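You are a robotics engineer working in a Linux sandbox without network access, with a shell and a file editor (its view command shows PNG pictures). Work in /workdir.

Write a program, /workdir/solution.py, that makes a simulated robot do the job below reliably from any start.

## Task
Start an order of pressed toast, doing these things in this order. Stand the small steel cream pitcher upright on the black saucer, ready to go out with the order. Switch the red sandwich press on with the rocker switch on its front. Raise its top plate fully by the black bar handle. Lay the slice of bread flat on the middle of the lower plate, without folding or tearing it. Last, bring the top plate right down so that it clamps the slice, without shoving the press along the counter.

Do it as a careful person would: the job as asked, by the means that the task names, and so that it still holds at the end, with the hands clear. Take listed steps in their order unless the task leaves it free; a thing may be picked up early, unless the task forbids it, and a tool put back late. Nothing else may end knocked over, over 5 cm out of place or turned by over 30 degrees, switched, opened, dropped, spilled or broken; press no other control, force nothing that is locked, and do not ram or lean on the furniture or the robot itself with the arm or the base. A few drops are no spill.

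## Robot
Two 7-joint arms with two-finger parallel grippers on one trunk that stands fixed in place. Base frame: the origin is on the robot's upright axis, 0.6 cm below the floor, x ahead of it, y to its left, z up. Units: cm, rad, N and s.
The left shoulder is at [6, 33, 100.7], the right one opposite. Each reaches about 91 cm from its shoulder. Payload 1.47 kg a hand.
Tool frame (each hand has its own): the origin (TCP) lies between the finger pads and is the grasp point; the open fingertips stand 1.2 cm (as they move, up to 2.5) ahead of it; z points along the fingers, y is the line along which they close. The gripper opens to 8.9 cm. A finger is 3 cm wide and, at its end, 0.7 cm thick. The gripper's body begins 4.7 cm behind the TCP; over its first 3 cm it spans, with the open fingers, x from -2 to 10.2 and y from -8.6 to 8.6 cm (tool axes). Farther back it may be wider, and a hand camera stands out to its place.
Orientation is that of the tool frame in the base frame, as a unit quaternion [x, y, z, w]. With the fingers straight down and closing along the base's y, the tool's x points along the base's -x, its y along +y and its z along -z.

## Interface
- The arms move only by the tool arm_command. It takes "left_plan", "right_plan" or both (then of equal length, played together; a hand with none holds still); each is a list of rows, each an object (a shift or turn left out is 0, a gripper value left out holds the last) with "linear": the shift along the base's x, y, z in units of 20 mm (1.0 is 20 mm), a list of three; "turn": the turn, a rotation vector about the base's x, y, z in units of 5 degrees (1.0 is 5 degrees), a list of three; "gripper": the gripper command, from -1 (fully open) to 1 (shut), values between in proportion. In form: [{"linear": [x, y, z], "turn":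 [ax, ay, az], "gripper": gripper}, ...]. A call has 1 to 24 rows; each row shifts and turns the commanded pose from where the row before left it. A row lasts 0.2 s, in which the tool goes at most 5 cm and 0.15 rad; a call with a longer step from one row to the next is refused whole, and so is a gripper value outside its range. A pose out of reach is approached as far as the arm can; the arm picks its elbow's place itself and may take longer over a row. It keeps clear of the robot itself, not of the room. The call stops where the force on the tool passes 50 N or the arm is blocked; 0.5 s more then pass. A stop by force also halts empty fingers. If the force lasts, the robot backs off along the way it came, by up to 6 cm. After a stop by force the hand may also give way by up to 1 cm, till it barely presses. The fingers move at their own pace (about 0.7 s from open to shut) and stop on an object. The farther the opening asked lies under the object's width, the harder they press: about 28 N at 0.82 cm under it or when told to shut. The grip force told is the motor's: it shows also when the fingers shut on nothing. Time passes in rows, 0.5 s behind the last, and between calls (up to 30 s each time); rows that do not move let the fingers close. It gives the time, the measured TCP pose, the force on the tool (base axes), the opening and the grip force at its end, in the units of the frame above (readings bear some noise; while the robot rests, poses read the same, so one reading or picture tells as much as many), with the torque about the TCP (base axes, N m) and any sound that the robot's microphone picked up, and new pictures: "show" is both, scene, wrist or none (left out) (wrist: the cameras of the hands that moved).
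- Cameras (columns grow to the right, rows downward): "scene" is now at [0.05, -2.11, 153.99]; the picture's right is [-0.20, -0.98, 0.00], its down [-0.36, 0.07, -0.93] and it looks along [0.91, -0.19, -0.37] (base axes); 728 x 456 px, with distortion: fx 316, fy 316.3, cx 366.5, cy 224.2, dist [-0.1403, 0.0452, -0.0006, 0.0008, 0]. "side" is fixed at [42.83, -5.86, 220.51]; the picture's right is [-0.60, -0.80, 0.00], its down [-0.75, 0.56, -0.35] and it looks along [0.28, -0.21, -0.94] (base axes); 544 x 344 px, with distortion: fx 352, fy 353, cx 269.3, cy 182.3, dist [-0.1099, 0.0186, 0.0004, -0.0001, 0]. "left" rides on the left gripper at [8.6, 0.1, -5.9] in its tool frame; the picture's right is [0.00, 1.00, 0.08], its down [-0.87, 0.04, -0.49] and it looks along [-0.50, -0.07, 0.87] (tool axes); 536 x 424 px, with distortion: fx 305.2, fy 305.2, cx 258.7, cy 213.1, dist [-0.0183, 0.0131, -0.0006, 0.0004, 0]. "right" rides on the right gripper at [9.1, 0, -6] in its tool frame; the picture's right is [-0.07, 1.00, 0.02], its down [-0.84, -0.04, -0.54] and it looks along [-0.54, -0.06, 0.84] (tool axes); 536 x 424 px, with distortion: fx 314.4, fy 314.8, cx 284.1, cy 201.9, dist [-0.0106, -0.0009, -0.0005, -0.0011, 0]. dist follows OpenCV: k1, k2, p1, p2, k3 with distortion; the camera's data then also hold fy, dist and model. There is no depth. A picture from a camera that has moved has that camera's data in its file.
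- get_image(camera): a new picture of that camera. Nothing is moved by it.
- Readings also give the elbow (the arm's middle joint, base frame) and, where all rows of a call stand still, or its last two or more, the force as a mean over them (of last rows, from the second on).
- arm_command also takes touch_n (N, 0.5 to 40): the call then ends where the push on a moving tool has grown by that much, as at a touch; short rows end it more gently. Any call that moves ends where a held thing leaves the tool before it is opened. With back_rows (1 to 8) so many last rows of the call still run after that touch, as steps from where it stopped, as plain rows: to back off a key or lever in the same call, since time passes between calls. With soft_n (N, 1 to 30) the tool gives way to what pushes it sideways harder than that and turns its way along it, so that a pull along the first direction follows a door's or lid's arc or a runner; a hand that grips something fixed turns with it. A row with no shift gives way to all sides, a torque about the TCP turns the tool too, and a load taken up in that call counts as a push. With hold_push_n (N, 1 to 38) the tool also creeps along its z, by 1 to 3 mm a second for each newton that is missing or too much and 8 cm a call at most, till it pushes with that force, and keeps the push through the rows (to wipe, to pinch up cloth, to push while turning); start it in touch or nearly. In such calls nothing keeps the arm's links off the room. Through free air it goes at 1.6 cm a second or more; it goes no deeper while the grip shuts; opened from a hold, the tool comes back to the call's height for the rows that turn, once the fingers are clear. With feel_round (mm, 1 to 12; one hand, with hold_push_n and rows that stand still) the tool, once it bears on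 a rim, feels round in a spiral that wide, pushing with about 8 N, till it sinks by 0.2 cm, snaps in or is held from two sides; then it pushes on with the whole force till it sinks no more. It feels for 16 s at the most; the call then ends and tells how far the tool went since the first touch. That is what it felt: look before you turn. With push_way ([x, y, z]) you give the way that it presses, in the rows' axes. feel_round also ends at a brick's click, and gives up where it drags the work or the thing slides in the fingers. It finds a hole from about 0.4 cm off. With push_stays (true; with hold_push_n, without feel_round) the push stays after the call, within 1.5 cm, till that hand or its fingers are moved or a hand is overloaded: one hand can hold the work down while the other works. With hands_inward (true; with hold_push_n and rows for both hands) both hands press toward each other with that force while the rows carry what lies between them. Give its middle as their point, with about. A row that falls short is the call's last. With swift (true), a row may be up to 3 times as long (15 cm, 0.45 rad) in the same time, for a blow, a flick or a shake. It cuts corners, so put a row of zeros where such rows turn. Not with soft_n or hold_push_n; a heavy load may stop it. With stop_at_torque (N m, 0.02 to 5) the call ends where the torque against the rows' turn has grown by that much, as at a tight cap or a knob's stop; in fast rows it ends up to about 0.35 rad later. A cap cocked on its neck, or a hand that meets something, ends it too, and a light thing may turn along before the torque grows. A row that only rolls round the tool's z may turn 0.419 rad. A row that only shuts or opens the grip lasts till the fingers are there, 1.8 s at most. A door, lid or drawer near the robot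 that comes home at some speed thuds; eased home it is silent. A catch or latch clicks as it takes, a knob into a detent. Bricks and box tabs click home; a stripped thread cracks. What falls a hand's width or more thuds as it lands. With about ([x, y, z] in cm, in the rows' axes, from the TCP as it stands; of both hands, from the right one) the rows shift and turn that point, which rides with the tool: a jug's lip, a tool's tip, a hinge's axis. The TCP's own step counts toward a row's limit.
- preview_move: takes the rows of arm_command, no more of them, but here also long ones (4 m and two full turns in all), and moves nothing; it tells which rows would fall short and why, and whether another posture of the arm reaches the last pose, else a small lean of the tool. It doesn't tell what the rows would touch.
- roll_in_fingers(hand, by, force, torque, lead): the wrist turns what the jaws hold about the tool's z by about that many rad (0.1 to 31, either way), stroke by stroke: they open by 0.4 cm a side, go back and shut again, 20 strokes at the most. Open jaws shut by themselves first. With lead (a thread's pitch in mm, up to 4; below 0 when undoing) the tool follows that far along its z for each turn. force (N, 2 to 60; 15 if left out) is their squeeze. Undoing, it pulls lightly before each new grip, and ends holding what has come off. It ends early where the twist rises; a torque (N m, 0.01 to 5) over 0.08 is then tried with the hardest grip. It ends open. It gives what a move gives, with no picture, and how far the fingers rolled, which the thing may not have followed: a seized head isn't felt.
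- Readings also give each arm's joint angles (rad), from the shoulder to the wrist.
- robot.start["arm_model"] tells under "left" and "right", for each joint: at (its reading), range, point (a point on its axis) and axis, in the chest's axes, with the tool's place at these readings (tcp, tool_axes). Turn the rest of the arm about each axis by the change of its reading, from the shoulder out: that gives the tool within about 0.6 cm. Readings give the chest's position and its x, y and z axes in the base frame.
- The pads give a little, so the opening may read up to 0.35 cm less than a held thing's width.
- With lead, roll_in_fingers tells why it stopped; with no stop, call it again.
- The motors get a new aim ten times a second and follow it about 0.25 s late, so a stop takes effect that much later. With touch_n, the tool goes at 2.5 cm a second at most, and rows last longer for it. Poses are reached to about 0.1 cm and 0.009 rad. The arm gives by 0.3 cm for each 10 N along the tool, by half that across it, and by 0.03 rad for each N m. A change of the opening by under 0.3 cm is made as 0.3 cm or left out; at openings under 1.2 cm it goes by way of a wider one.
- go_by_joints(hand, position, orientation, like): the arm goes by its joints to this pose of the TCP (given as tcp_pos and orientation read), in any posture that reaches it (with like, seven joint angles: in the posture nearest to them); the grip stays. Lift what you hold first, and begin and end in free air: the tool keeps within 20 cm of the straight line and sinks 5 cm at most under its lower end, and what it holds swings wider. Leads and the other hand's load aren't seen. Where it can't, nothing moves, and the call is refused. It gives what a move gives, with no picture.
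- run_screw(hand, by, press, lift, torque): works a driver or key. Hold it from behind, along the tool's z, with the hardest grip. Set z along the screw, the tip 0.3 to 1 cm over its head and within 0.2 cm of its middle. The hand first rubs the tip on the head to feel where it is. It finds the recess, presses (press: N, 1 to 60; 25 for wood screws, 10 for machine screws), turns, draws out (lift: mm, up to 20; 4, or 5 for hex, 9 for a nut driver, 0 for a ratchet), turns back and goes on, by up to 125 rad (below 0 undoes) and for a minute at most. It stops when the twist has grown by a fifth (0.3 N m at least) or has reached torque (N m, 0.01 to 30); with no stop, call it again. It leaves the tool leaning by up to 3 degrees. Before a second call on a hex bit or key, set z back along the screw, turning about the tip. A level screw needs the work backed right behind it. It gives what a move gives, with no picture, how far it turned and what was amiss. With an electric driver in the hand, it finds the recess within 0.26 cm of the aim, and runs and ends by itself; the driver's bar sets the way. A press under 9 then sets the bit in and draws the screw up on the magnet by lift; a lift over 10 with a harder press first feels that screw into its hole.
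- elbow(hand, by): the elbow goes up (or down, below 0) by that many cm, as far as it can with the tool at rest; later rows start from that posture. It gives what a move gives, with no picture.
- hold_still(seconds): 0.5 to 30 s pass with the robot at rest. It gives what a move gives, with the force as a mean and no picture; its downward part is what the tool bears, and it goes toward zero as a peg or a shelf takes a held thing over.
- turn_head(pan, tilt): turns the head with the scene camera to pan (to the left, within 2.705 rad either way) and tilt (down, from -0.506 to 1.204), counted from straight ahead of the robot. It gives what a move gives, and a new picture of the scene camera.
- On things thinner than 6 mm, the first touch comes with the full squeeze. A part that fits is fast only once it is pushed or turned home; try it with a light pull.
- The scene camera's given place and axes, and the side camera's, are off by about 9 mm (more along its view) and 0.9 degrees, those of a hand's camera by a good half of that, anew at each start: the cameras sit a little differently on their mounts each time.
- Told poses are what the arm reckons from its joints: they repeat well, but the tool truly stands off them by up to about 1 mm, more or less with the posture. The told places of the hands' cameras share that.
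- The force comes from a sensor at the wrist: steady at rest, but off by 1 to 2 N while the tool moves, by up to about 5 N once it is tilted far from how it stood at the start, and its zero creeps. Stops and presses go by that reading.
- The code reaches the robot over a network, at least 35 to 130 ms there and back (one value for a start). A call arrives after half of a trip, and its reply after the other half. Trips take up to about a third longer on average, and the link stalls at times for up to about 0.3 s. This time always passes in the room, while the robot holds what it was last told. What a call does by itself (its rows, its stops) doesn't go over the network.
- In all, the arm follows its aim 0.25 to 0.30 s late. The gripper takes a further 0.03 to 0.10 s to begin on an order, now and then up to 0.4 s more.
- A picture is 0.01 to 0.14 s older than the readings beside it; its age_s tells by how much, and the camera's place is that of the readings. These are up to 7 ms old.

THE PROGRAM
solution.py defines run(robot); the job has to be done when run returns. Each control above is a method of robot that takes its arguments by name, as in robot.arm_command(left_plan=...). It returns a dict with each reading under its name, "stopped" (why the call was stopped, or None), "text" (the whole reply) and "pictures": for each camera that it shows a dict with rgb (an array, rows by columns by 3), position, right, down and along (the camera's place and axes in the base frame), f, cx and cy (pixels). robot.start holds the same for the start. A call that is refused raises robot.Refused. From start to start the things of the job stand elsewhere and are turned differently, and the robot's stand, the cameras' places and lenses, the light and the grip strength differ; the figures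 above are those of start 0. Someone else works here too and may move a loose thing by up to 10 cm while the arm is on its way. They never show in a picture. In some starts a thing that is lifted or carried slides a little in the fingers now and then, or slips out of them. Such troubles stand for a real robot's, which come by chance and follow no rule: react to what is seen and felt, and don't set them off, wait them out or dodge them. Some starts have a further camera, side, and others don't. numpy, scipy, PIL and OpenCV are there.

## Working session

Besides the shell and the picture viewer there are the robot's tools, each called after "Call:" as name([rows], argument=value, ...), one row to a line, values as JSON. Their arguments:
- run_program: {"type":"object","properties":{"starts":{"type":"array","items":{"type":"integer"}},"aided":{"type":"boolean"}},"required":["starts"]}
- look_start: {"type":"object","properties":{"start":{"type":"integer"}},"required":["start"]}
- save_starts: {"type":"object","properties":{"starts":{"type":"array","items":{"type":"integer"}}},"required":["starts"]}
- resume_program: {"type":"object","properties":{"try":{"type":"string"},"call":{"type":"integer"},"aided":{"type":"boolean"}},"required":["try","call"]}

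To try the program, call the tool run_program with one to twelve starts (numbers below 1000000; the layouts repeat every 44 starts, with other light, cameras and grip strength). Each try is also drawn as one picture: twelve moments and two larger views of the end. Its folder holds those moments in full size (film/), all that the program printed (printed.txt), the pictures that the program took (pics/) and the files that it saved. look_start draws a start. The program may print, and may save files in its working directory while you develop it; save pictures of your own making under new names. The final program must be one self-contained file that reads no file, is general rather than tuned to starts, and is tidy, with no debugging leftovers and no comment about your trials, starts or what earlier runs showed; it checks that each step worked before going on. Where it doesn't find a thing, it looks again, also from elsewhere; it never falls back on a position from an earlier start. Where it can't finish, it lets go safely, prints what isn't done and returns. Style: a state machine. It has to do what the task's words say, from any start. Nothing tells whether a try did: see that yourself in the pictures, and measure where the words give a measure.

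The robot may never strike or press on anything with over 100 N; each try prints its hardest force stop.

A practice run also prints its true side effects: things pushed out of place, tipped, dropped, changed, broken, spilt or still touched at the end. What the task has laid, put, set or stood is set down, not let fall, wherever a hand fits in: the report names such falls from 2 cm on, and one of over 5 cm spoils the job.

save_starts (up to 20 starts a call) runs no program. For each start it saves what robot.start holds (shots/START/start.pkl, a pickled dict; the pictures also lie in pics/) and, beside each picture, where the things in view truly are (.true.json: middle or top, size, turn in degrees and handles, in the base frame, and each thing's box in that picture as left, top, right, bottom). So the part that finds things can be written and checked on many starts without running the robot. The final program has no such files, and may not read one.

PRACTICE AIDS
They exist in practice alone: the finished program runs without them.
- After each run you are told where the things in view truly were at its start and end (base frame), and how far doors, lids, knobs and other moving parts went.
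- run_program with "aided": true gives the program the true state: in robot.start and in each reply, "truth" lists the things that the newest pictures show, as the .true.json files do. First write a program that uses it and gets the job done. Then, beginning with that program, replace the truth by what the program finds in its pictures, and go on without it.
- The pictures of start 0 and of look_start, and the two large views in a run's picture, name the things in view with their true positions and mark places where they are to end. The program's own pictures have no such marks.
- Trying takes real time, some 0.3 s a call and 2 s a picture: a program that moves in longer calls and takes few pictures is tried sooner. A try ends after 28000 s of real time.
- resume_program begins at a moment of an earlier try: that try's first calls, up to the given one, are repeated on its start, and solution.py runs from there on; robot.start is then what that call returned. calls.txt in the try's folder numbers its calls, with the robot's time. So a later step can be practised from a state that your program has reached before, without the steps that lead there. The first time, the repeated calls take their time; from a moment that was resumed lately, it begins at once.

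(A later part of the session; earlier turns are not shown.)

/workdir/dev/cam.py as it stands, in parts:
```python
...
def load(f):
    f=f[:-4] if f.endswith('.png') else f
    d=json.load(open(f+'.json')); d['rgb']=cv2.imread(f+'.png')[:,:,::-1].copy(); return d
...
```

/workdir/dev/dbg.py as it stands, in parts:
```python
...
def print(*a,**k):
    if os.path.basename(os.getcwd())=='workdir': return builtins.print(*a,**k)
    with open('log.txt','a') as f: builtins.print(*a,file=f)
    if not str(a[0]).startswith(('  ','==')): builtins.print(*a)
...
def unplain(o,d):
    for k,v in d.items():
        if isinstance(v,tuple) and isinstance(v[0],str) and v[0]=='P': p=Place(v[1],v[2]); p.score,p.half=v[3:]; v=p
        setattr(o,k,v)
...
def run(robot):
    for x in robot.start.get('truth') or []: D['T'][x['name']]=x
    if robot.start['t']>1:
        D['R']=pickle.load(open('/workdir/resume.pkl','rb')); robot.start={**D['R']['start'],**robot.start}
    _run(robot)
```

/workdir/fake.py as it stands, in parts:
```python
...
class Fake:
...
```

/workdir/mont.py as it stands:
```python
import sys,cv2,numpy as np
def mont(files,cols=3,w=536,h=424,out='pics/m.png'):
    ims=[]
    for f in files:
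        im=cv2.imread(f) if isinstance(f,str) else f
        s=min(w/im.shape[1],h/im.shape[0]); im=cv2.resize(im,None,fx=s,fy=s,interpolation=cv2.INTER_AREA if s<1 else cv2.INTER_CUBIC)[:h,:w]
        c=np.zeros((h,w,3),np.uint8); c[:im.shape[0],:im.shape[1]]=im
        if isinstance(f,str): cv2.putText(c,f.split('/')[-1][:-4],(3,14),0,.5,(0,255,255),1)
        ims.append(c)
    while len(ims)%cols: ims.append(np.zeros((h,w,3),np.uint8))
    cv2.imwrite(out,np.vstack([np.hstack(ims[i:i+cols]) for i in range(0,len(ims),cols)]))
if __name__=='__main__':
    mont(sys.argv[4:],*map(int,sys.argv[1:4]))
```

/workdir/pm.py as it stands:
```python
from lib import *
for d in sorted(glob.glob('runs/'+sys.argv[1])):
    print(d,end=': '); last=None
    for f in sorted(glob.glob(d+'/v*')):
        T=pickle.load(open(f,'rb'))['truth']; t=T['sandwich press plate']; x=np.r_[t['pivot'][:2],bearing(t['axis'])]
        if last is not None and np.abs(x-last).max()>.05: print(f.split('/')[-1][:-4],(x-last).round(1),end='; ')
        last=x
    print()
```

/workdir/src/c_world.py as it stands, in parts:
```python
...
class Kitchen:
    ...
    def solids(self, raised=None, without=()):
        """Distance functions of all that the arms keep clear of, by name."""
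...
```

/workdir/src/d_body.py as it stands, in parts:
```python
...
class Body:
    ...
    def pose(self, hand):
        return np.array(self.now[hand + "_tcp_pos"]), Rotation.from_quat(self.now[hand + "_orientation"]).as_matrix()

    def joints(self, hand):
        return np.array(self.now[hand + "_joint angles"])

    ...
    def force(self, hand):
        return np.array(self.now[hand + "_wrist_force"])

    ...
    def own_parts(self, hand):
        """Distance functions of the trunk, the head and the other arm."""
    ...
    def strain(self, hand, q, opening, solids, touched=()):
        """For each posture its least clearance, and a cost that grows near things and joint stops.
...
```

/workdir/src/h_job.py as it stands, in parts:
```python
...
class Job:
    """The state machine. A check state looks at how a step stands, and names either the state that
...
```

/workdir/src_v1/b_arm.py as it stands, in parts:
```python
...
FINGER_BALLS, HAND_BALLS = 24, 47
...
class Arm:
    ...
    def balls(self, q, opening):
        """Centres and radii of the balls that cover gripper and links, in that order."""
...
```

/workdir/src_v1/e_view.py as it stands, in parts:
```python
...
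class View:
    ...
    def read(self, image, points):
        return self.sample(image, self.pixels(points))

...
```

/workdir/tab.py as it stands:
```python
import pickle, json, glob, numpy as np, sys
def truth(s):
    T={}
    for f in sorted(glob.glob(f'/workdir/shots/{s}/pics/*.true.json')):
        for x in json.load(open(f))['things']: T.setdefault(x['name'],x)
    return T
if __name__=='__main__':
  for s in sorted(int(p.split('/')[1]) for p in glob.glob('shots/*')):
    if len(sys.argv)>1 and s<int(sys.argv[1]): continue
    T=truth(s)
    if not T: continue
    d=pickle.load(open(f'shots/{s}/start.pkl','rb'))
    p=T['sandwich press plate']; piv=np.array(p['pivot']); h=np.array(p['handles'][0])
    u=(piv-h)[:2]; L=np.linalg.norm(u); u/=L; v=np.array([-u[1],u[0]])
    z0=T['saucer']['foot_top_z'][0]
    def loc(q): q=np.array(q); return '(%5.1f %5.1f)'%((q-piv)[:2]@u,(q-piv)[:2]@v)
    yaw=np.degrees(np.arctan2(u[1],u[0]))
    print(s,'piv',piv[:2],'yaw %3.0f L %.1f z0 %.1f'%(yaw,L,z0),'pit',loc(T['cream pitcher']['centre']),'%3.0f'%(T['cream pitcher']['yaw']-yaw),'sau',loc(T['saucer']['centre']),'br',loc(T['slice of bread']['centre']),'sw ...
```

```bash
cd /workdir && sed -n 296,398p src/h_job.py; cat dev/dbg.py; cat lg.sh mk.sh ed.py
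```

```text
        if body.glide(hand, [at], step=0.5, touch_n=5):
            body.glide(hand, [above])
            raise Trouble("the fingers met something on the way to the pitcher")
        body.grip(hand, PITCHER_HELD)
        try:
            self.check_hold(hand, 5.8, 7.8)
            body.move(hand, [raised, out, over], step=1.2)
            self.check_hold(hand, 5.8, 7.8)
            if not self.land_on_saucer(hand):
                body.move(hand, [over, out, raised], step=1.2)
                raise Trouble("the saucer is not where it was")
        except Trouble:
            self.set_down(hand)
            raise
        finally:
            pitcher.at = np.r_[body.pose(hand)[0][:2], kitchen.height + SAUCER_FLOOR]
            body.grip(hand, PITCHER_FREE)
            body.glide(hand, body.shifted(hand, above[0] - at[0]), step=1.2)
        return self.check_pitcher

    def set_down(self, hand):
        """Lowers the pitcher, if it is still held, till it stands; gives how far that was."""
        body, height = self.body, self.body.pose(hand)[0][2]
        if body.opening(hand) > 5.8:
            body.glide(hand, body.shifted(hand, -(CARRIED + 0.5) * UP), step=0.2, touch_n=3)
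        return height - body.pose(hand)[0][2]

    def land_on_saucer(self, hand):
        """Sets the pitcher down unless the saucer shows elsewhere. Where the pitcher hides it, the height tells."""
        saucer = self.kitchen.saucer
        view = self.eyes.hand(hand, empty=False)
        view.hide(saucer.at + (CARRIED + np.array([2.5, 5, 7.5]))[:, None] * UP, [4.2] * 3)
        seen = self.find_saucer(view, around(saucer, 11, 0.8))
        found('saucer',seen) #DBG
        there = seen.score > 0.15 and apart(seen, saucer) < 1.0
        if seen.score > 0.3 and not there:
            return False
        sunk=self.set_down(hand); print('   sunk',round(sunk-(CARRIED - SAUCER_FLOOR),2)) #DBG
        return abs(sunk - (CARRIED - SAUCER_FLOOR)) < 0.4 or there #DBG
        return abs(self.set_down(hand) - (CARRIED - SAUCER_FLOOR)) < 0.4 or there

    def check_hold(self, hand, least, most):
        if not least < self.body.opening(hand) < most:
            raise Trouble("the fingers do not hold what they should")

    def reach_to_push(self, spot, watched=None):
        """Readies the corner of a fingertip to push that spot of the press's front; gives the hand and its poses."""
        press, solids, ways = self.kitchen.press, self.kitchen.solids(), []
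        inward = press.axes[:, 0]
        screens = {name: solids[name] for name in ("bar", "right stay", "left stay", "top plate")}
        for aside, pitch, roll in itertools.product(range(-60, 61, 10), range(20, 61, 5), range(-120, 121, 15)):
            axes = tool_frame(press.yaw + aside, pitch, roll)
            tips = SHUT_TIPS @ axes.T
            second, first = np.argsort(tips @ inward)[-2:]
            touching = press.world(spot) - tips[first]
            away = touching - inward - 7 * axes[:, 2]
            if (tips[first] - tips[second]) @ inward > 0.3 and (
                    watched is None or in_sight(away + axes @ HAND_CAMERA, press.world(watched), screens)):
                ways.append((0, [(away, axes), (touching - inward, axes), (touching + 0.2 * inward, axes)], (aside, pitch, roll)))
        return self.body.choose(ways, [(0, solids, ())] + [(0, solids, ("press", "top plate"))] * 2)[:2]

    def switch_on(self):
        """Touches the lower half of the rocker, and pushes it a little deeper each time till the lamp is lit."""
        body = self.body
        press = self.kitchen.press = self.measure_press()
        hand, (away, near, _) = self.reach_to_push(ROCKER, LAMP)
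        for depth in (0.3, 0.5, 0.8, None):
            if lamp_is_lit(self.eyes.hand(hand), press):
                self.done = 2
                return self.check_raised
            if depth is None:
                raise Trouble("the lamp does not light")
            try:
                body.move(hand, [near], step=0.5, touch_n=5)
                self.touch(hand, press.axes[:, 0], 1.9, 0.1)
                body.glide(hand, body.shifted(hand, depth * press.axes[:, 0]), step=0.1)
                print('   pushed',depth,body.force(hand)@press.axes,(body.pose(hand)[0]-near[0])@press.axes) #DBG
                body.move(hand, [near])
            finally:
                body.glide(hand, [away])

    def check_raised(self):
        kitchen = self.kitchen
        self.see_plate()
        kitchen.press = self.measure_press()
        print('   headroom',kitchen.headroom(kitchen.press).round(1),'overreach',self.overreach(0).round(1)) #DBG
        if not kitchen.raised and kitchen.headroom(kitchen.press) < 0.4:
            return self.turn_press
        if not kitchen.raised and self.overreach(0) > 0.15:
            return self.draw_press
        if kitchen.raised < FULLY_RAISED:
            return self.raise_plate
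        self.done = 3
        return self.check_slice

    def turn_press(self):
        """Where the top plate would strike the dispenser, the press is first turned by the few degrees that free it."""
        kitchen, body, press = self.kitchen, self.body, self.kitchen.press
        goal = min(map(kitchen.turned_press, np.arange(1, 10, 0.25)), key=lambda place: abs(kitchen.headroom(place) - 0.7))
        hand, (away, near, _) = self.reach_to_push(RIGHT_CORNER)
        try:
            body.move(hand, [near], step=0.5, touch_n=5)
            self.touch(hand, press.axes[:, 0], 1.9)


import time, pickle, os
np.set_printoptions(precision=2,suppress=True,linewidth=170)
D=dict(T={},n=0,state='',t0=time.time(),calls=0)
Place.__repr__=lambda p:'<%s %.1f>'%(p.at.round(2),p.yaw)
_call=Body.call
import builtins
def print(*a,**k):
    if os.path.basename(os.getcwd())=='workdir': return builtins.print(*a,**k)
    with open('log.txt','a') as f: builtins.print(*a,file=f)
    if not str(a[0]).startswith(('  ','==')): builtins.print(*a)
def _c(s,control,**k):
    r=_call(s,control,**k); D['calls']+=1
    for x in r.get('truth') or []: D['T'][x['name']]=x
    if r.get('stopped'): print('   stopped:',r['stopped'].replace('the force on the tool changed by as much as was asked; the commanded pose now lies on','TOUCH#').split('#')[0][:160],[s.force(h) for h in HANDS if h+'_plan' in k])
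    for l in r['text'].split('\n'):
        if 'sound' in l.lower() or 'hear' in l.lower(): print('   ',l[:100])
    return r
Body.call=_c
def keep(view,cam,body):
    D['n']+=1
    pickle.dump(dict(position=view.at,right=view.axes[0],down=view.axes[1],along=view.axes[2],f=view.focal[0],fy=view.focal[1],cx=view.centre[0],cy=view.centre[1],dist=view.distortion,rgb=view.rgb.astype(np.uint8),shown=view.shown>0,truth=dict(D['T']),
        pose=body.pose(cam) if cam in HANDS else None,opening=body.opening(cam) if cam in HANDS else None,K=plain(D['job'].kitchen)),open('v%02d_%s_%s.pkl'%(D['n'],D['state'],cam),'wb'))
def plain(o): return {k:(('P',v.at,v.yaw,v.score,v.half) if isinstance(v,Place) else v) for k,v in vars(o).items() if k not in('body','robot','arms','now','eyes','kitchen','visits','aim')}
def unplain(o,d):
    for k,v in d.items():
        if isinstance(v,tuple) and isinstance(v[0],str) and v[0]=='P': p=Place(v[1],v[2]); p.score,p.half=v[3:]; v=p
        setattr(o,k,v)
def true_place(name):
    T=D['T']; t=T.get({'press':'sandwich press plate','pitcher':'cream pitcher','slice':'slice of bread'}.get(name,name))
    if not t: return None
    if name=='press': return Place(np.array(t['pivot'])-HINGE,bearing(t['axis'])-90 if t['now']>30 else bearing(np.subtract(t['pivot'],t['handles'][0])))
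    if name=='slice': k=np.array(t['corners']); return Place(np.array(t['centre'])-.62*UP,bearing(k[1]-k[0]+k[2]-k[3]))
    return Place(np.r_[t['centre'][:2],t['foot_top_z'][0]]-1.55*level(t['yaw'])*(name=='pitcher'),t['yaw'])
def found(name,p):
    t=true_place(name); print('   found',name,p,'%.2f'%p.score,p.half if p.half is not None else '','err %s %.1f'%(p.at-t.at,wrap(p.yaw-t.yaw,90 if name=='slice' else 360)*(name in('slice','press','pitcher'))) if t else '')
_found=found
def found(name,p):
    _found(name,p); t=true_place(name)
    if FIX and t and name in('pitcher','saucer') and D['state'] in('check_pitcher','move_pitcher') and (apart(t,p)>.9 or p.score<.36 or name=='pitcher' and abs(wrap(p.yaw-t.yaw))>15): p.__init__(t.at,t.yaw); p.score=.9; print('   FIXED')
FIX=os.path.exists('/workdir/FIX')
def troubled(): D['tr']=D.get('tr',0)+1; return D['tr']>=4
def entered(job,state):
    D['state']=state.__name__; D['job']=job
    print('==',state.__name__,'call',D['calls'],'t',job.body.now['t'],'real',round(time.time()-D['t0']),flush=True)
    pickle.dump(dict(state=state.__name__,calls=D['calls'],T=D['T'],parts=[plain(o) for o in(job,job.body,job.eyes,job.kitchen)],start={k:job.body.now[k] for k in job.body.now if k not in('pictures','truth')}),open('s%03d.pkl'%D['calls'],'wb'))
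def peek(job,hand,tag):
    if tag in('under','over','arc'): return
    s=D['state']; D['state']=tag; job.eyes.hand(hand,False); D['state']=s; b=job.body; t=D['T'].get('slice of bread'); p,R=b.pose(hand)
    if tag!='arc': print('   ',tag,'w',b.opening(hand),'g',b.now[hand+'_grip_force'],'F',b.force(hand),((np.array(t['centre'])-p)@R,job.kitchen.counter.local(t['centre'])) if t else '')
def resumed(job):
    if 'R' not in D: return None
    R=D['R']; D['calls']=R['calls']; D['T']=R['T']
    for o,d in zip((job,job.body,job.eyes,job.kitchen),R['parts']): unplain(o,d)
    return getattr(job,R['state'])
_run=run
def run(robot):
    for x in robot.start.get('truth') or []: D['T'][x['name']]=x
    if robot.start['t']>1:
        D['R']=pickle.load(open('/workdir/resume.pkl','rb')); robot.start={**D['R']['start'],**robot.start}
    _run(robot)
#!/bin/bash
# lg.sh run from-pattern nlines
grep -v "fingers right\|fingers left\|posture off" runs/$1/log.txt | sed -n "/$2/,\$p" | head -$3 | tr -s ' ' | sed 's/; the commanded.*one//; s/stopped: stopped/stop/; s/ real .*//; s/np.float64//g' | cut -c1-130
#!/bin/bash
cd /workdir; for f in src/*.py; do cat $f | sed -e :a -e '/^\n*$/{$d;N;ba' -e '}'; echo; echo; done > solution.py; cat dev/dbg.py "$@" >> solution.py; python3 -m py_compile solution.py; date
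def rep(f,a,b,n=1):
    f='/workdir/'+(f if '.' in f else __import__('glob').glob('/workdir/src/'+f+'_*')[0][9:]); s=open(f).read()
    assert s.count(a)>=1 and (n==0 or s.count(a)==n),(f,s.count(a),a[:60]); open(f,'w').write(s.replace(a,b))
def cut(f,a,z,b):
    """replace from a up to (not including) z"""
    f='/workdir/'+(f if '.' in f else __import__('glob').glob('/workdir/src/'+f+'_*')[0][9:]); s=open(f).read()
    assert s.count(a)==1,(f,s.count(a),a); i=s.index(a); j=s.index(z,i+len(a)) if z else len(s); open(f,'w').write(s[:i]+b+s[j:])
```

```bash
cd /workdir && ./lg.sh 019_start15 lower_plate 40; python pm.py '019_start15'
```

```text
== lower_plate call 108 t 202.0
 chose right 4.86 (0, 35, 10, 90, 15, 0.5) [-0.19 -0.13 -0.11 1.89 1.57 -0.55 0.04]
 arc 100.0 92.0 92.0 [ -1.85 -2.45 -17. ] [0. 0. 0.]
 arc 92.0 60.0 62.8 [ 2.1 -5.46 -13.3 ] [-0.12 -0.33 0.45]
 arc 60.0 1.3 2.8 [-3.99 0.21 -4.2 ] [0. 0. 0.]
== check_lowered call 120 t 235.3
 plate 0.42 0.41 [0.42]
Done: the pitcher is on the saucer, and the press is on and shut on the slice.
runs/019_start15: v22_check_lowered_scene [-2.4 -0.5 -5.8]; 
```

```bash
cd /workdir && ./lg.sh 019_start15 check_raised 40; ls runs/019_start15 | head -70 | tr '\n' ' '; tail -22 runs/019_start15/calls.txt | cut -c1-200; ls runs/019_start15/film
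```

```text
== check_raised call 47 t 86.2
 plate 0.61 0.43 [0.61]
 chose right 0.16 [(0, 70)] [-0.46 -1.24 -0.07 2.48 -0.24 1.19 0.24]
 found press <[ 49.96 -68.71 90.46] -33.8> 0.64 err [ 0.16 -0.21 0.11] -0.2
 headroom 5.9 overreach -23.9
== raise_plate call 55 t 98.1
 refused it found no way there; nothing moved
 chose right 4.89 (0, 20, 10, -90, 15, 0.5) [-1.06 -0.84 -1.12 2.92 -2.5 -0.91 -0.44]
 arc 0.0 60.0 59.5 [-2.38 -2.2 -2. ] [0. 0. 0.]
 arc 60.0 92.0 90.9 [-0.96 -2.69 2.7 ] [-0.11 0.09 -0.19]
 arc 92.0 98.0 97.0 [-0.33 -2.39 3.1 ] [0. 0. 0.]
== check_raised call 70 t 132.0
 plate 0.37 0.87 [0.03 0.37]
 chose right 0.16 [(0, 70)] [-0.46 -1.24 -0.07 2.48 -0.24 1.19 0.24]
 found press <[ 49.84 -68.7 90.46] -33.9> 0.89 err [ 0.04 -0.2 0.11] -0.4
 headroom 5.8 overreach -24.0
== check_slice call 78 t 141.4
 chose right 0.21 [(0, 70)] [-0.48 -0.91 0.68 2.65 -0.02 0.75 0.88]
 found slice <[ 51.02 -39.22 90.46] -25.0> 1.00 [5.75 5.43] err [-0.08 -0.22 -0.02] 0.1
== slide_to_edge call 80 t 143.6
 chose right 2.6 [(<[ 38.91 -32.27 90.46] -42.3>, (-42.27248618697744), 90)] [-0.72 -0.06 0.56 1.84 0.03 1.36 0.27]
 found slice <[ 51.07 -39.24 90.46] -25.0> 0.99 [5.73 5.43] err [-0.03 -0.24 -0.02] 0.1
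 slid [ 0.3 -0.2 1.4]
 found slice <[ 39.19 -32.36 90.46] -43.0> 1.00 [5.61 5.35] err [ 0.09 -0.26 0.08] -2.2
== lay_slice call 88 t 166.8
 chose right 1.44 [(0, 20, 90, 0)] [ 1.43 -0.2 -0.33 2.57 2.14 -1.35 0.84]
 found slice <[ 38.72 -32.17 90.46] -43.0> 0.97 [5.85 5.39] err [-0.38 -0.07 0.08] -2.2
 shut w 0.84 g 3.0 F [-2.7 -0.4 -0.3] (array([-0.12, -0.92, 5.22]), array([ 2.72, 41.4 , 0.74]))
 up w 0.8 g 2.8 F [-1.5 0.8 -0.4] (array([-0.19, 1.25, 5.32]), array([ 3.78, 41.42, 7.64]))
== check_slice call 105 t 198.0
 chose right 0.39 [(-15, 70)] [ 0.04 -0.56 -0.09 2.28 2.41 -1.06 -1.93]
 found press <[ 49.87 -68.69 90.46] -33.9> 0.88 err [ 0.07 -0.19 0.11] -0.3
 found slice <[ 37.68 -60.7 96.36] -34.0> 1.00 [5.76 5.45] err [-0.02 -0.2 0.08] -0.3
== lower_plate call 108 t 202.0
 chose right 4.86 (0, 35, 10, 90, 15, 0.5) [-0.19 -0.13 -0.11 1.89 1.57 -0.55 0.04]
 arc 100.0 92.0 92.0 [ -1.85 -2.45 -17. ] [0. 0. 0.]
 arc 92.0 60.0 62.8 [ 2.1 -5.46 -13.3 ] [-0.12 -0.33 0.45]
 arc 60.0 1.3 2.8 [-3.99 0.21 -4.2 ] [0. 0. 0.]
== check_lowered call 120 t 235.3
 plate 0.42 0.41 [0.42]
calls.txt film film.png log.txt pics printed.txt s000.pkl s004.pkl s007.pkl s016.pkl s020.pkl s030.pkl s033.pkl s047.pkl s055.pkl s070.pkl s078.pkl s080.pkl s088.pkl s105.pkl s108.pkl s120.pkl solution.py v01_survey_scene.pkl v02_align_scene.pkl v03_align_right.pkl v04_check_pitcher_right.pkl v05_move_pitcher_right.pkl v06_move_pitcher_right.pkl v07_check_pitcher_right.pkl v08_switch_on_right.pkl v09_switch_on_right.pkl v10_switch_on_right.pkl v11_check_raised_scene.pkl v12_check_raised_right.pkl v13_check_raised_scene.pkl v14_check_raised_right.pkl v15_check_slice_right.pkl v16_slide_to_edge_right.pkl v17_slide_to_edge_right.pkl v18_lay_slice_right.pkl v19_shut_right.pkl v20_up_right.pkl v21_check_slice_right.pkl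 v22_check_lowered_scene.pkl 103 194.6 s arm_command
104 196.4 s arm_command
105 198.0 s arm_command
106 200.6 s go_by_joints
107 202.0 s arm_command
108 202.0 s get_image
109 210.8 s arm_command
110 213.8 s go_by_joints
111 216.8 s arm_command
112 217.7 s arm_command
113 219.3 s arm_command
114 220.7 s arm_command
115 221.4 s arm_command
116 224.6 s arm_command
117 226.0 s arm_command
118 231.4 s arm_command
119 233.6 s arm_command
120 235.3 s arm_command
121 237.1 s go_by_joints
122 238.8 s go_by_joints
123 240.5 s go_by_joints
124 240.6 s get_image
00_0s.png
01_11s.png
02_30s.png
03_52s.png
04_72s.png
05_88s.png
06_110s.png
07_129s.png
08_156s.png
09_185s.png
10_225s.png
11_241s.png
```

```bash
cd /workdir && for s in 5 7 17 60; do echo S$s; grep -h "arc\|headroom" runs/019_start$s/log.txt | tr -s ' '| cut -c1-110; grep -A1 "== raise_plate\|== lower_plate" runs/019_start$s/log.txt | grep chose; done; cat pm.py
```

```text
S5
 headroom 11.8 overreach -21.4
 arc 0.0 60.0 60.0 [-0.92 -1.49 -1.7 ] [0. 0. 0.]
 arc 60.0 92.0 91.4 [ 0.82 -1.01 3.3 ] [-0.07 -0.11 -0.25]
 arc 92.0 98.0 97.6 [ 1.09 -3.5 1.2 ] [0. 0. 0.]
 headroom 11.8 overreach -21.6
 arc 100.0 92.0 92.2 [ 1.61 0.14 -10.3 ] [0. 0. 0.]
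 arc 92.0 60.0 60.4 [ 0.04 -0.94 -1.1 ] [-0.07 -0.03 0.01]
 arc 60.0 1.3 1.7 [0.49 0.34 0.1 ] [0. 0. 0.]
   chose right 4.22 (6.5, 20, 10, 90, 15, 0.5) [ 0.65 -0.14  0.35  2.81  2.01 -1.36  1.01]
   chose right 4.14 (6.5, 20, 25, -90, -15, 0.5) [ 0.41 -0.1  -0.6   1.67 -1.04  0.79 -0.54]
S7
 headroom 2.7 overreach -8.0
 arc 0.0 60.0 59.3 [-0.58 1.23 -2. ] [0. 0. 0.]
 arc 60.0 92.0 90.5 [0.57 0.3 2.5 ] [-0.08 -0.02 -0.15]
 arc 92.0 98.0 96.6 [1.4 1.47 3. ] [0. 0. 0.]
 headroom 2.7 overreach -8.1
 arc 100.0 92.0 92.4 [ 2.28 -0.34 -2.4 ] [0. 0. 0.]
 arc 92.0 60.0 60.3 [-1.09 1.23 1. ] [-0.04 0.04 0.08]
 arc 60.0 1.3 1.8 [0.91 1.05 1.1 ] [0. 0. 0.]
   chose right 3.15 (0, 20, 25, 90, 15, 0.5) [-2.   -0.75  1.82  1.01  0.43  0.7   1.79]
S17
 headroom 9.4 overreach -7.6
 arc 0.0 60.0 59.3 [-1.93 -0.38 -1.4 ] [0. 0. 0.]
 arc 60.0 92.0 90.7 [-0.39 -1.38 2.9 ] [-0.08 -0.06 -0.2 ]
 arc 92.0 98.0 96.6 [ 0.17 -3.82 2.5 ] [0. 0. 0.]
 headroom 9.3 overreach -7.8
 arc 100.0 92.0 92.0 [-0.07 0.6 -9.6 ] [0. 0. 0.]
 arc 92.0 60.0 59.8 [ 1.58 1.41 -5.8 ] [ 0.12 0.12 -0.21]
 arc 60.0 1.3 1.7 [-0.49 0.13 0.2 ] [0. 0. 0.]
   chose left 3.09 (0, 20, 10, 90, 15, 0.5) [ 0.3  -0.36  0.72  2.49 -1.63  0.6   0.73]
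S60
 headroom 4.5 overreach 0.1
 arc 0.0 60.0 58.6 [ 1.48 -1.56 -7.6 ] [0. 0. 0.]
 arc 60.0 92.0 89.6 [ 0.08 -2.25 3.1 ] [-0.21 -0.25 -0.1 ]
 arc 92.0 95.79123991785502 93.7 [ 0.89 -4.21 3.7 ] [0. 0. 0.]
 headroom 4.3 overreach 0.1
 arc 100.0 92.0 92.5 [ 1.55 -0.41 -4.6 ] [0. 0. 0.]
 arc 92.0 60.0 61.4 [ 0.79 -0.16 -4.4 ] [ 0.1 -0.02 0.38]
 arc 60.0 1.3 1.8 [ 0.25 -0.19 -0.3 ] [0. 0. 0.]
   chose left 11.02 (6.5, 20, -2, 90, 24, 2.3) [ 0.92  0.72 -1.02  1.1  -1.1  -0.04  0.11]
from lib import *
for d in sorted(glob.glob('runs/'+sys.argv[1])):
    print(d,end=': '); last=None
    for f in sorted(glob.glob(d+'/v*')):
        T=pickle.load(open(f,'rb'))['truth']; t=T['sandwich press plate']; x=np.r_[t['pivot'][:2],bearing(t['axis'])]
        if last is not None and np.abs(x-last).max()>.05: print(f.split('/')[-1][:-4],(x-last).round(1),end='; ')
        last=x
    print()
```

```bash
cd /workdir && python - <<'E'
from PIL import Image
a=[Image.open('runs/019_start15/film/'+f) for f in ('09_185s.png','10_225s.png','11_241s.png')]
print(a[0].size)
w,h=a[0].size
m=Image.new('RGB',(w*3,h))
for i,x in enumerate(a): m.paste(x,(i*w,0))
m.save('pics/m.png')
E
cat runs/019_start15/printed.txt | cut -c1-400 | head; cat src/b_arm.py
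```

```text
(640, 400)
Done: the pitcher is on the saucer, and the press is on and shut on the slice.
# ---------------------------------------------------------------- arm model

# Balls that cover the right arm's links (the left arm is its mirror image): the number of
# joints that carry the ball, its place from the shoulder with all joints at zero, its radius.
LINK_BALLS = np.array([
    (2, 0, 5, 1, 6.2), (2, 0, 5, 10, 5.8), (2, 0, 1, 17, 5.5), (3, 1.5, 1, 23, 5.5),
    (3, 5.2, 2, 29.3, 5.8), (4, 5.2, -6, 29.3, 5.8), (4, 1.5, -6, 35, 5), (4, -2.5, -3, 41, 5),
    (4, -2.5, 0, 47, 4.6), (5, -2.5, -2.5, 52, 4.8), (5, -2.5, -7, 57, 4.2), (5, -2.5, -6, 63.5, 4.6),
    (6, -2.5, 1, 63.5, 4.8), (6, -9.5, 0, 63, 5), (6, -10.1, 0, 68, 4.4), (6, -10.1, 0, 72.5, 4.4)])
FINGER_BALLS, HAND_BALLS = 24, 47


def hand_balls(opening):
    """Balls (x, y, z, radius) that cover the gripper in its tool frame, the fingers first."""
    y, tip = opening / 2, lead(opening)
    knuckle = (0, np.interp(opening, (0, 3, OPEN), (4.5, 5.9, 7.9)),
               np.interp(opening, (0, 3, OPEN), (-4.5, -5.0, -7.1)), 1.0)
    pad = [(x, y + 0.35, tip - back, 0.4) for x in (-1.2, 0, 1.2) for back in (0.4, 1.9, 3.5)]
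    finger = pad + [(0, y + 0.75, tip - back, 0.7) for back in (1.5, 2.7, 3.9)]
    side = [knuckle, (0, y + 1.1, tip - 4.7, 1.1), (0, y + 2.6, tip - 6.2, 1.1), (0, 3.2, -7.2, 2.5),
            (0.8, 2.3, -10.5, 3.0), (-0.8, 2.3, -10.5, 3.0), (0, 4.5, -17, 1.4), (-4.0, 1.0, -9.2, 1.4),
            (-4.0, 1.0, -11.6, 1.4)]
    middle = [(0, 0, -8, 3.4), (0, 0, -13.5, 4.3), (5.3, 0, -10.8, 1.2), (7.2, 0, -9.5, 1.2), (9.5, 0, -7.6, 2.6)]
    mirror = np.array([1, -1, 1, 1])
    return np.vstack([finger, finger * mirror, side, side * mirror, middle])


class Arm:
    """Kinematics of one arm; all methods work on batches of joint angles."""

    def __init__(self, model, chest):
        self.limits = np.array(model["range"])
        self.points = np.array(model["point"]) + chest
        self.axes = unit(model["axis"])
        self.tcp = np.array(model["tcp"]) + chest
        self.tool = Rotation.from_matrix(np.array(model["tool_axes"]).T).as_matrix()
        spins, shifts = self.links(-np.array([model["at"]]))
        self.points = np.einsum("kij,kj->ki", spins[0, :7], self.points) + shifts[0, :7]
        self.axes = np.einsum("kij,kj->ki", spins[0, :7], self.axes)
        self.tcp, self.tool = spins[0, 7] @ self.tcp + shifts[0, 7], spins[0, 7] @ self.tool
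        self.shoulder = self.points[0]
        self.sense = np.sign(self.axes[0, 2])
        self.cover = LINK_BALLS[:, 1:4] * [1, self.sense, 1] + self.shoulder

    def links(self, q):
        spins = np.tile(np.eye(3), (len(q), 8, 1, 1))
        shifts = np.zeros((len(q), 8, 3))
        for k, (point, axis) in enumerate(zip(self.points, self.axes)):
            K = np.cross(np.eye(3), axis)
            a = q[:, k, None, None]
            spins[:, k + 1] = spins[:, k] @ (np.eye(3) + np.sin(a) * K + (1 - np.cos(a)) * (K @ K))
            shifts[:, k + 1] = shifts[:, k] + (spins[:, k] - spins[:, k + 1]) @ point
        return spins, shifts

    def pose(self, q):
        spins, shifts = self.links(q)
        return spins[:, 7] @ self.tcp + shifts[:, 7], spins[:, 7] @ self.tool

    def follow(self, q, position, axes, rounds=3):
        """Goes to a pose with the least joint motion; gives the joints and what is left of the way."""
        for k in range(rounds + 1):
            spins, shifts = self.links(q)
            tcp = spins[:, 7] @ self.tcp + shifts[:, 7]
            error = np.hstack([(position - tcp) / 30, rotvec(axes @ (spins[:, 7] @ self.tool).transpose(0, 2, 1))])
            if k == rounds:
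                return q, 30 * np.linalg.norm(error, axis=1)
            lines = np.einsum("nkij,kj->nki", spins[:, :7], self.axes)
            points = np.einsum("nkij,kj->nki", spins[:, :7], self.points) + shifts[:, :7]
            J = np.concatenate([np.cross(lines, tcp[:, None] - points) / 30, lines], 2)
            step = (J @ np.linalg.solve(J.transpose(0, 2, 1) @ J + 1e-3 * np.eye(6), error[..., None]))[..., 0]
            step /= np.maximum(1, np.abs(step).max(1, keepdims=True) / 0.4)
            q = np.clip(q + step, self.limits[:, 0] + 0.03, self.limits[:, 1] - 0.03)

    def postures(self, position, axes):
        """Several postures for each of these poses, with the index of the pose that each reaches."""
        seeds = np.array([(swivel, -0.2, -swivel, 1.7, *wrist, 0) for swivel in (-0.9, 0, 0.9)
                          for wrist in ((0, 1.0), (1.5, 1.0), (-1.5, 1.0), (0, -0.7))])
        index = np.repeat(np.arange(len(position)), len(seeds))
        q, position, axes = np.tile(seeds, (len(position), 1)), position[index], axes[index]
        wrist = position - 25 * axes[:, :, 2] - self.shoulder
        q[:, 0] += self.sense * np.arctan2(wrist[:, 1], np.maximum(wrist[:, 0], 5))
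        for _ in range(4):
            twist = self.pose(q)[1].transpose(0, 2, 1) @ axes
            roll = np.arctan2(twist[:, 1, 0] - twist[:, 0, 1], twist[:, 0, 0] + twist[:, 1, 1])
            q[:, 6] = wrap(q[:, 6] + self.sense * roll, 2 * np.pi)
            q, rest = self.follow(q, position, axes, 4)
        return q[rest < 0.05], index[rest < 0.05]

    def slack(self, q):
        """How far the joints are from their stops, and the elbow from straight."""
        return np.minimum(np.minimum(q - self.limits[:, 0], self.limits[:, 1] - q).min(1), q[:, 3] - 0.42)

    def balls(self, q, opening):
        """Centres and radii of the balls that cover gripper and links, in that order."""
        spins, shifts = self.links(q)
        hand = hand_balls(opening)
        link = LINK_BALLS[:, 0].astype(int)
        on_hand = (self.tcp + hand[:, :3] @ self.tool.T) @ spins[:, 7].transpose(0, 2, 1) + shifts[:, 7, None]
        on_links = np.einsum("nkij,kj->nki", spins[:, link], self.cover) + shifts[:, link]
        return np.concatenate([on_hand, on_links], 1), np.r_[hand[:, 3], LINK_BALLS[:, 4]]
```

View /workdir/pics/m.png

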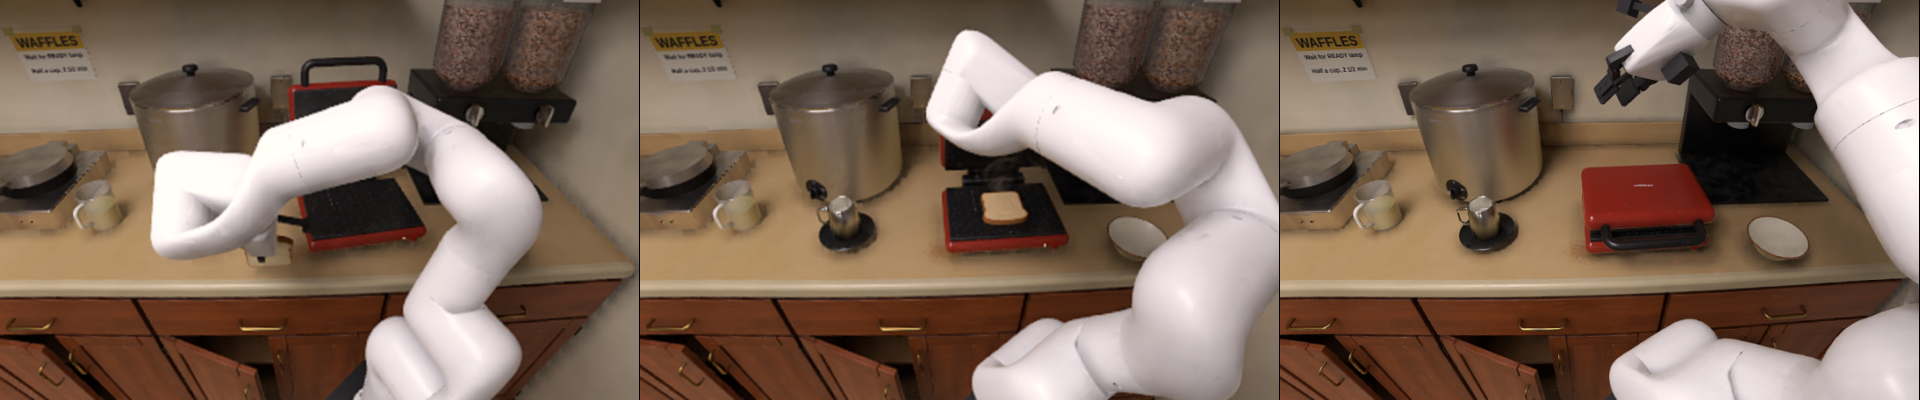

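```bash
cd /workdir && grep -v "fingers right\|fingers left" runs/019_start7/log.txt | sed -n '1,/== check_raised/p' | tr -s ' ' | cut -c1-200; sed -n 33,48p runs/019_start7/calls.txt | tr '\n' ';'; ls runs/019_start7/film
```

```text
== survey call 0 t 0.0 real 0
 found press <[ 75.14 -11.15 92.84] 10.0> 0.61 err [-0.26 -2.65 0.59] -0.8
 found counter <[ 42.08 -26.25 92.84] -5.8> 0.98 
 found kettle <[92.31 29.23 92.84] -82.5> 0.00 
 found bowl <[ 52.27 -44.37 92.84] 0.0> 0.82 err [-0.63 -1.97 0.64] -0.0
 rest left 0.48 22.1 14.5 [ 0.3 -0.44 -0.59 1.52 0. 0.72 0. ]
 rest right 1.37 11.6 8.3 [-0.39 -0.4 0.26 1.53 0. 0.53 0. ]
== align call 5 t 11.2 real 16
 found press <[ 75.06 -11.18 92.87] 9.9> 0.61 err [-0.34 -2.68 0.62] -0.8
 found kettle <[92.13 29.19 92.87] -242.3> 0.00 
 found bowl <[ 52.21 -44.42 92.87] 0.0> 0.92 err [-0.69 -2.02 0.67] -0.0
 chose right 0.11 [(0, 70)] [-0.2 -0.67 0.59 2.06 0.02 0.99 0.5 ]
 found press <[75.28 -8.57 92.24] 10.7> 0.71 err [-0.12 -0.07 -0.01] -0.1
 found kettle <[91.82 31.99 92.24] -241.6> 0.00 
 found bowl <[ 52.87 -42.11 92.24] 0.0> 0.93 err [-0.03 0.29 0.04] -0.0
== feel_counter call 8 t 15.7 real 25
 chose right 1.8 [(-12, 0, 50)] [ 0.04 -0.04 0.93 2.08 -0.78 0.87 -0.06]
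 stopped: stopped in row 10 (right hand): TOUCH [array([0.5, 0. , 0.5])]
 stopped: stopped in row 14 (right hand): TOUCH [array([-0.3, 0.3, -0.3])]
 felt 92.25092295961531 0.008431240693454356 [ 0.11 30.94 -0.83]
== check_pitcher call 17 t 35.7 real 54
 chose right 0.3 [(15, 70)] [ 1.51 0.6 -0.81 1.04 -0.06 1.09 0.76]
 found saucer <[55.84 35.53 92.25] -0.0> 0.61 err [-0.16 -0.37 0.05] 0.0
 found pitcher <[72.76 13.63 92.25] 75.0> 0.59 err [-0.11 0.02 0.05] 1.0
== move_pitcher call 21 t 41.7 real 63
 chose left 3.17 [(54, 58, 9.0)] [ 0.88 0.77 -0.77 0.95 -0.01 1.35 1.19]
 found pitcher <[72.86 13.42 92.25] 72.0> 0.73 err [-0.02 -0.19 0.05] -2.0
 found saucer <[56.08 35.69 92.25] 0.0> 0.46 err [ 0.08 -0.21 0.05] 0.0
 stopped: stopped in row 14 (left hand): TOUCH [array([ 1.1, 0.2, -2.3])]
 sunk -0.48
== check_pitcher call 36 t 72.8 real 105
 chose left 0.23 [(0, 70)] [ 0.9 -1.19 -0.71 2.56 -1.01 0.99 0.54]
 found saucer <[56.15 36.04 92.25] -0.0> 0.69 err [0.15 0.14 0.05] 0.0
 found pitcher <[55.91 36.05 93.15] 75.0> 0.62 err [0.34 0.34 0.05] 1.0
== switch_on call 39 t 76.4 real 110
 chose left 0.18 [(0, 70)] [ 1.13 0.05 -0.09 1.51 -0.63 1.18 1.08]
 found press <[75.35 -8.54 92.25] 11.1> 0.69 err [-0.05 -0.04 0. ] 0.3
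 stopped: stopped (right hand): the arm was blocked; the commanded pose is now the measured one []
 posture off [ 0.09 0.03 -0.16 0.11 -0.34 -0.2 0.06]
switch_on: stopped (right hand): the arm was blocked; the commanded pose is now the measured one
== switch_on call 46 t 92.3 real 130
 chose right 0.15 [(0, 70)] [-0.19 -0.63 0.63 2.04 -0.01 0.97 0.56]
 found press <[75.28 -8.53 92.25] 10.7> 0.69 err [-0.12 -0.03 0. ] 0.0
 posture off [ 0.06 -0. -0.06 0. 0. -0. -0.01]
 posture off [ 0.07 0.01 -0.07 -0. 0.01 -0.01 0. ]
 posture off [ 0.05 0.02 -0.05 -0. 0.01 -0.01 0. ]
 posture off [ 0.07 0.03 -0.07 -0. 0.01 -0.03 0.01]
 chose right 3.15 [(30, 20, -45)] [ 0.75 0.21 -1.37 2.77 -1.41 -1.35 -0.41]
 lamp 36.331093 0.0
 stopped: stopped in row 13 (right hand): TOUCH [array([-1.1, 0.6, -0.3])]
 heard: click
 pushed 0.3 [-14.03 -5.28 2.6 ] [ 1.22 0.03 -0.01]
 lamp 189.20682 0.0
== check_raised call 63 t 119.8 real 169
33 66.6 s get_image;34 70.0 s arm_command;35 71.1 s arm_command;36 72.8 s arm_command;37 74.9 s go_by_joints;38 76.4 s arm_command;39 76.5 s get_image;40 79.5 s go_by_joints;41 81.9 s go_by_joints;42 82.0 s get_image;43 86.1 s go_by_joints;44 88.0 s arm_command;45 90.0 s go_by_joints;46 92.3 s go_by_joints;47 94.3 s go_by_joints;48 96.0 s go_by_joints;00_0s.png
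01_12s.png
02_33s.png
03_59s.png
04_76s.png
05_100s.png
06_120s.png
07_153s.png
08_179s.png
09_235s.png
10_279s.png
11_311s.png
```

```bash
cd /workdir && cat lib.py; cat dry.py
```

```text
import glob
for _f in sorted(glob.glob('/workdir/src/*.py')): exec(compile(open(_f).read(),_f,'exec'))
import pickle, json, sys, time
from mont import mont
from tab import truth
from dev.cam import load
def start(s): return pickle.load(open(f'/workdir/shots/{s}/start.pkl','rb'))
np.set_printoptions(precision=2,suppress=True,linewidth=170)
CAL11={'left':np.array([.38,-.36,-.1]),'right':np.array([-.4,.37,-.42])}
def v11(f):
    f=glob.glob('/workdir/runs/'+f[:3]+'_start11/v'+f[3:]+'*')[0]; p=pickle.load(open(f,'rb')); v=View(p); v.p=p
    if 'pose' in p:
        v.at=v.at-p['pose'][1]@CAL11['left' if 'left' in f else 'right']; b=hand_balls(p['opening']); v.hide(p['pose'][0]+b[:,:3]@p['pose'][1].T,b[:,3]+.5)
    return v
def draw(v,things,k=2,crop=None):
    im=cv2.resize((255*(v.rgb[:,:,::-1]/255.)**.8*(.6+.4*v.shown[...,None])).astype(np.uint8),None,fx=k,fy=k,interpolation=cv2.INTER_CUBIC)
    allp=[]
    for P in things:
        for p in (v.pixels(P)+.5)*k:
            if np.abs(p).max()<1e4: cv2.circle(im,tuple(p.astype(int)),1 if k>1.5 else 0,(0,255,0),-1); allp.append(p)
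    if crop and allp:
        a=np.clip(np.min(allp,0)-crop,0,np.array(im.shape[1::-1])-10).astype(int); b=np.maximum(np.max(allp,0)+crop,10).astype(int); im=im[a[1]:b[1],a[0]:b[0]]
    return im
def head(s):
    d=start(s); v=View(d['pictures']['scene'])
    for h in HANDS:
        c,r=Arm(d['arm_model'][h],np.array(d['chest position'])).balls(np.array([d[h+'_joint angles']]),OPEN); v.hide(c[0],r+1.2)
    return v
def tplaces(T):
    z0=T['saucer']['foot_top_z'][0]; p=T['sandwich press plate']; o={}
    o['press']=Place(p['pivot'][:2]+[z0],bearing(np.subtract(p['pivot'],p['handles'][0])))
    c=T['cream pitcher']; o['pitcher']=Place(np.r_[c['centre'][:2],z0]-1.55*level(c['yaw']),c['yaw'])
    for n,m in(('saucer','saucer'),('bowl','bowl'),('bread','slice of bread')):
        if m in T: o[n]=Place(T[m]['centre'][:2]+[z0])
    k=np.array(T['slice of bread']['corners']); o['bread'].yaw=bearing(k[1]-k[0]+k[2]-k[3])
    return o
def vload(f):
    p=pickle.load(open(f,'rb')); v=View(p); v.shown=p['shown'].astype(np.float32); v.p=p; v.K=Kitchen(); v.tag=f.split('runs/')[-1].replace('_start',':').replace('.pkl','')
    for k,x in p['K'].items():
        if isinstance(x,tuple): q=Place(x[1],x[2]); q.score,q.half=x[3:]; x=q
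        setattr(v.K,k,x)
    return v
def tplace(T,name):
    t=T.get({'press':'sandwich press plate','pitcher':'cream pitcher','slice':'slice of bread'}.get(name,name))
    if not t: return None
    if name=='press': return Place(np.array(t['pivot'])-HINGE,bearing(t['axis'])-90 if t['now']>30 else bearing(np.subtract(t['pivot'],t['handles'][0])))
    if name=='slice': k=np.array(t['corners']); return Place(np.array(t['centre'])-.62*UP,bearing(k[1]-k[0]+k[2]-k[3]))
    return Place(np.r_[t['centre'][:2],t['foot_top_z'][0]]-1.55*level(t['yaw'])*(name=='pitcher'),t['yaw'])
def label(im,t,w=400):
    im=cv2.resize(im,None,fx=w/im.shape[1],fy=w/im.shape[1],interpolation=cv2.INTER_AREA); cv2.putText(im,t,(3,14),0,.45,(0,255,255),1); return im
"""Dry run of the planning of all states on the known layouts."""
from lib import *
from fake import Fake
import os, multiprocessing, io, contextlib
exec(open('/workdir/dev/dbg.py').read())
KK=pickle.load(open('/workdir/kitchens.pkl','rb'))
def one(s):
  out=io.StringIO()
  with contextlib.redirect_stdout(out):
    f=Fake(s); j=Job(f); K=j.kitchen; b=j.body
    for n,(at,yaw) in KK[s].items(): p=Place(at,yaw); p.score=1; setattr(K,n,p)
    K.bread.half=np.array([5.7,5.2]); eye=np.array(f.start['pictures']['scene']['position'])
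    class Stop(Exception): pass
    ch=b.choose
    def choose(ways,stages,hands=HANDS):
        h,po,n=ch(ways,stages,hands); b.glide(h,po[1:] or po); j.note=n; raise Stop
    b.choose=choose
    def go(name,fn):
        t=time.process_time(); print(name,end='')
        try: fn()
        except Stop: pass
        except Trouble as e: print(' TROUBLE',e)
        if time.process_time()-t>8: print('   slow',round(time.process_time()-t))
    print('START',s,'counter yaw',round(K.counter.yaw),'robot',K.counter.local((0,0,0))[:2].round())
    for h in HANDS: go('settle',lambda:b.settle(h,K.solids(),eye,j.beside_press((0,61),(-35,56),30)))
    only=os.environ.get('ONLY','')
    def go2(n,fn):
        if not only or n in only: go(n,fn)
    go2('look',j.measure_press); go2('feel',j.feel_counter); go2('pitch',j.check_pitcher); go2('pitch',j.move_pitcher)
    K.pitcher=Place(K.saucer.at+.9*UP,K.pitcher.yaw); j.measure_press=lambda:K.press
    go2('switch',j.switch_on); K.headroom(K.press)<1 and go2('turn',j.turn_press); j.overreach(0)>0 and go2('draw',j.draw_press); K.press=Place(K.press.world((-max(0,j.overreach(0)-.15)*1.06,0,0)),K.press.yaw); go2('raise',j.raise_plate); K.raised=100; go2('slide',j.slide_to_edge)
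    if not callable(getattr(j,'note',len)) and isinstance(j.note[0],Place): K.bread=j.note[0]; go2('lay',j.lay_slice)
    K.bread=Place(K.press.world(PLATE)); K.bread.score=1; go2('check',j.check_slice); go2('lower',j.lower_plate); go('park\n',lambda:b.park(K.solids()))
if __name__=='__main__':
    with multiprocessing.Pool(os.cpu_count()) as p:
        for o in p.imap(one,[int(a) for a in sys.argv[1:]] or sorted(KK)): print(o.replace('np.float64','').replace('   chose',''),end='')
```

```bash
cd /workdir && export OMP_NUM_THREADS=1 OPENBLAS_NUM_THREADS=1 && cat fake.py && cat > t7.py <<'E'
from lib import *
from fake import Fake
exec(open('/workdir/dev/dbg.py').read())
def job(run,n):
    R=pickle.load(open(f'runs/{run}/s{n:03d}.pkl','rb'))
    f=Fake(int(run.split('start')[1])%44); f.start={**f.start,**R['start']}
    j=Job(f)
    for o,d in zip((j,j.body,j.eyes,j.kitchen),R['parts']): unplain(o,d)
    return j,f
if __name__=='__main__':
    j,f=job('019_start7',46); b=j.body; K=j.kitchen
    q=b.joints('right'); print(q,b.pose('right')[0],b.now['right_elbow'],b.force('right'),'rest',b.rest)
    arm=b.arms['right']
    goal=q+np.array([0.09,0.03,-0.16,0.11,-0.34,-0.2,0.06])
    for qq in (q,goal):
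        c,r=arm.balls(qq[None],0)
        print(qq,{n:(round(float((s(c)-r).min()),1),int((s(c)-r).argmin())) for n,s in {**K.solids(),**b.own_parts('right')}.items() if (s(c)-r).min()<9}, b.strain('right',qq[None],0,K.solids()))
        d=np.linalg.norm(c[0][:,None]-c[0][None],axis=-1)-r[:,None]-r[None]
        print(d[HAND_BALLS:HAND_BALLS+5,HAND_BALLS+7:].round(1), d[HAND_BALLS+7:HAND_BALLS+12,:HAND_BALLS].min(1),d[HAND_BALLS+7:HAND_BALLS+12,:HAND_BALLS].argmin(1))
    print(arm.limits)
E
python t7.py
```

```text
"""A kinematic stand-in for the robot, to dry-run programs."""
from lib import *
class Fake:
    class Refused(Exception): pass
    def __init__(s,n):
        s.start=start(n); s.start['truth']=list(truth(n).values()); s.now=dict(s.start); s.calls=0
        s.A={h:Arm(s.start['arm_model'][h],np.array(s.start['chest position'])) for h in HANDS}
    def set(s,h,q):
        p,R=s.A[h].pose(q); s.now.update({h+'_joint angles':q[0].tolist(),h+'_tcp_pos':p[0].tolist(),h+'_orientation':Rotation.from_matrix(R[0]).as_quat().tolist()})
    def go_by_joints(s,hand,position,orientation,like): s.calls+=1; s.set(hand,np.array([like])); return dict(s.now)
    def arm_command(s,**k):
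        if "touch_n" in k and k["touch_n"]<5: k={n:v[:len(v)//2] for n,v in k.items() if "plan" in n}
        s.calls+=1
        for h in HANDS:
            if h+'_plan' not in k: continue
            q=np.array([s.now[h+'_joint angles']]); p,R=s.A[h].pose(q)
            for r in k[h+'_plan']:
                p=p+2*np.array(r['linear']); R=Rotation.from_rotvec(np.radians(r['turn'])*5).as_matrix()@R; q,e=s.A[h].follow(q,p,R)
                if 'gripper' in r: s.now[h+'_opening']=(1-r['gripper'])/2*OPEN
            s.set(h,q)
        return dict(s.now)
    def get_image(s,camera): return dict(s.now)
    def hold_still(s,seconds): return dict(s.now)
    def turn_head(s,pan,tilt): return dict(s.now)
if __name__=='__main__':
    import os; os.makedirs('/tmp/f',exist_ok=True); os.chdir('/tmp/f')
    exec(compile(open('/workdir/solution.py').read(),'/workdir/solution.py','exec')); f=Fake(int(sys.argv[1])); run(f); print(f.calls,'calls')
[-0.2  -0.35 -0.03  2.27 -1.04 -0.35 -0.17] [ 59.34 -31.67 126.46] [0.89, -32.1, 129.99] [ 0.4  0.5 -0.4] rest {'left': array([ 0.27, -0.43, -0.58,  1.51,  0.02,  0.72, -0.01]), 'right': array([-0.34, -0.4 ,  0.23,  1.53, -0.04,  0.53,  0.02])}
[-0.2  -0.35 -0.03  2.27 -1.04 -0.35 -0.17] {'dispenser': (7.1, 0), 'side shelf': (3.8, 58)} (array([2.84]), array([0.19]))
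[[22.8 22.7 25.7 31.8 33.1 27.2 28.9 32.7 35.7]
 [16.6 17.7 21.7 28.5 31.  25.8 26.5 30.9 34.5]
 [11.9 14.7 19.3 26.3 29.9 25.9 26.1 31.2 35.2]
 [ 8.3 12.2 17.3 24.5 28.8 25.6 25.  30.3 34.6]
 [ 4.1  9.1 14.4 21.5 26.6 24.4 22.6 28.  32.5]] [23.62 17.64 12.92  9.73  5.5 ] [30 39 30 30 30]
[-0.11 -0.32 -0.19  2.38 -1.38 -0.55 -0.11] {'jam bins': (7.3, 58), 'side shelf': (3.0, 53)} (array([2.03]), array([0.41]))
[[21.9 21.4 24.3 30.5 31.5 25.1 24.6 27.6 30.2]
 [16.1 16.9 20.8 27.7 30.  24.5 22.8 26.6 29.8]
 [11.1 13.7 18.4 25.6 29.  24.6 22.6 27.2 31. ]
 [ 7.7 11.5 16.7 24.1 28.3 24.8 22.2 27.  31.1]
 [ 4.1  9.1 14.5 21.6 26.6 24.4 20.8 25.8 30. ]] [22.3  16.22 11.53  8.68  5.29] [30 30 30 30 30]
[[-3.05  3.05]
 [-2.02  2.06]
 [-3.05  3.05]
 [-0.05  3.16]
 [-3.05  3.05]
 [-1.66  3.11]
 [-3.05  3.05]]
```

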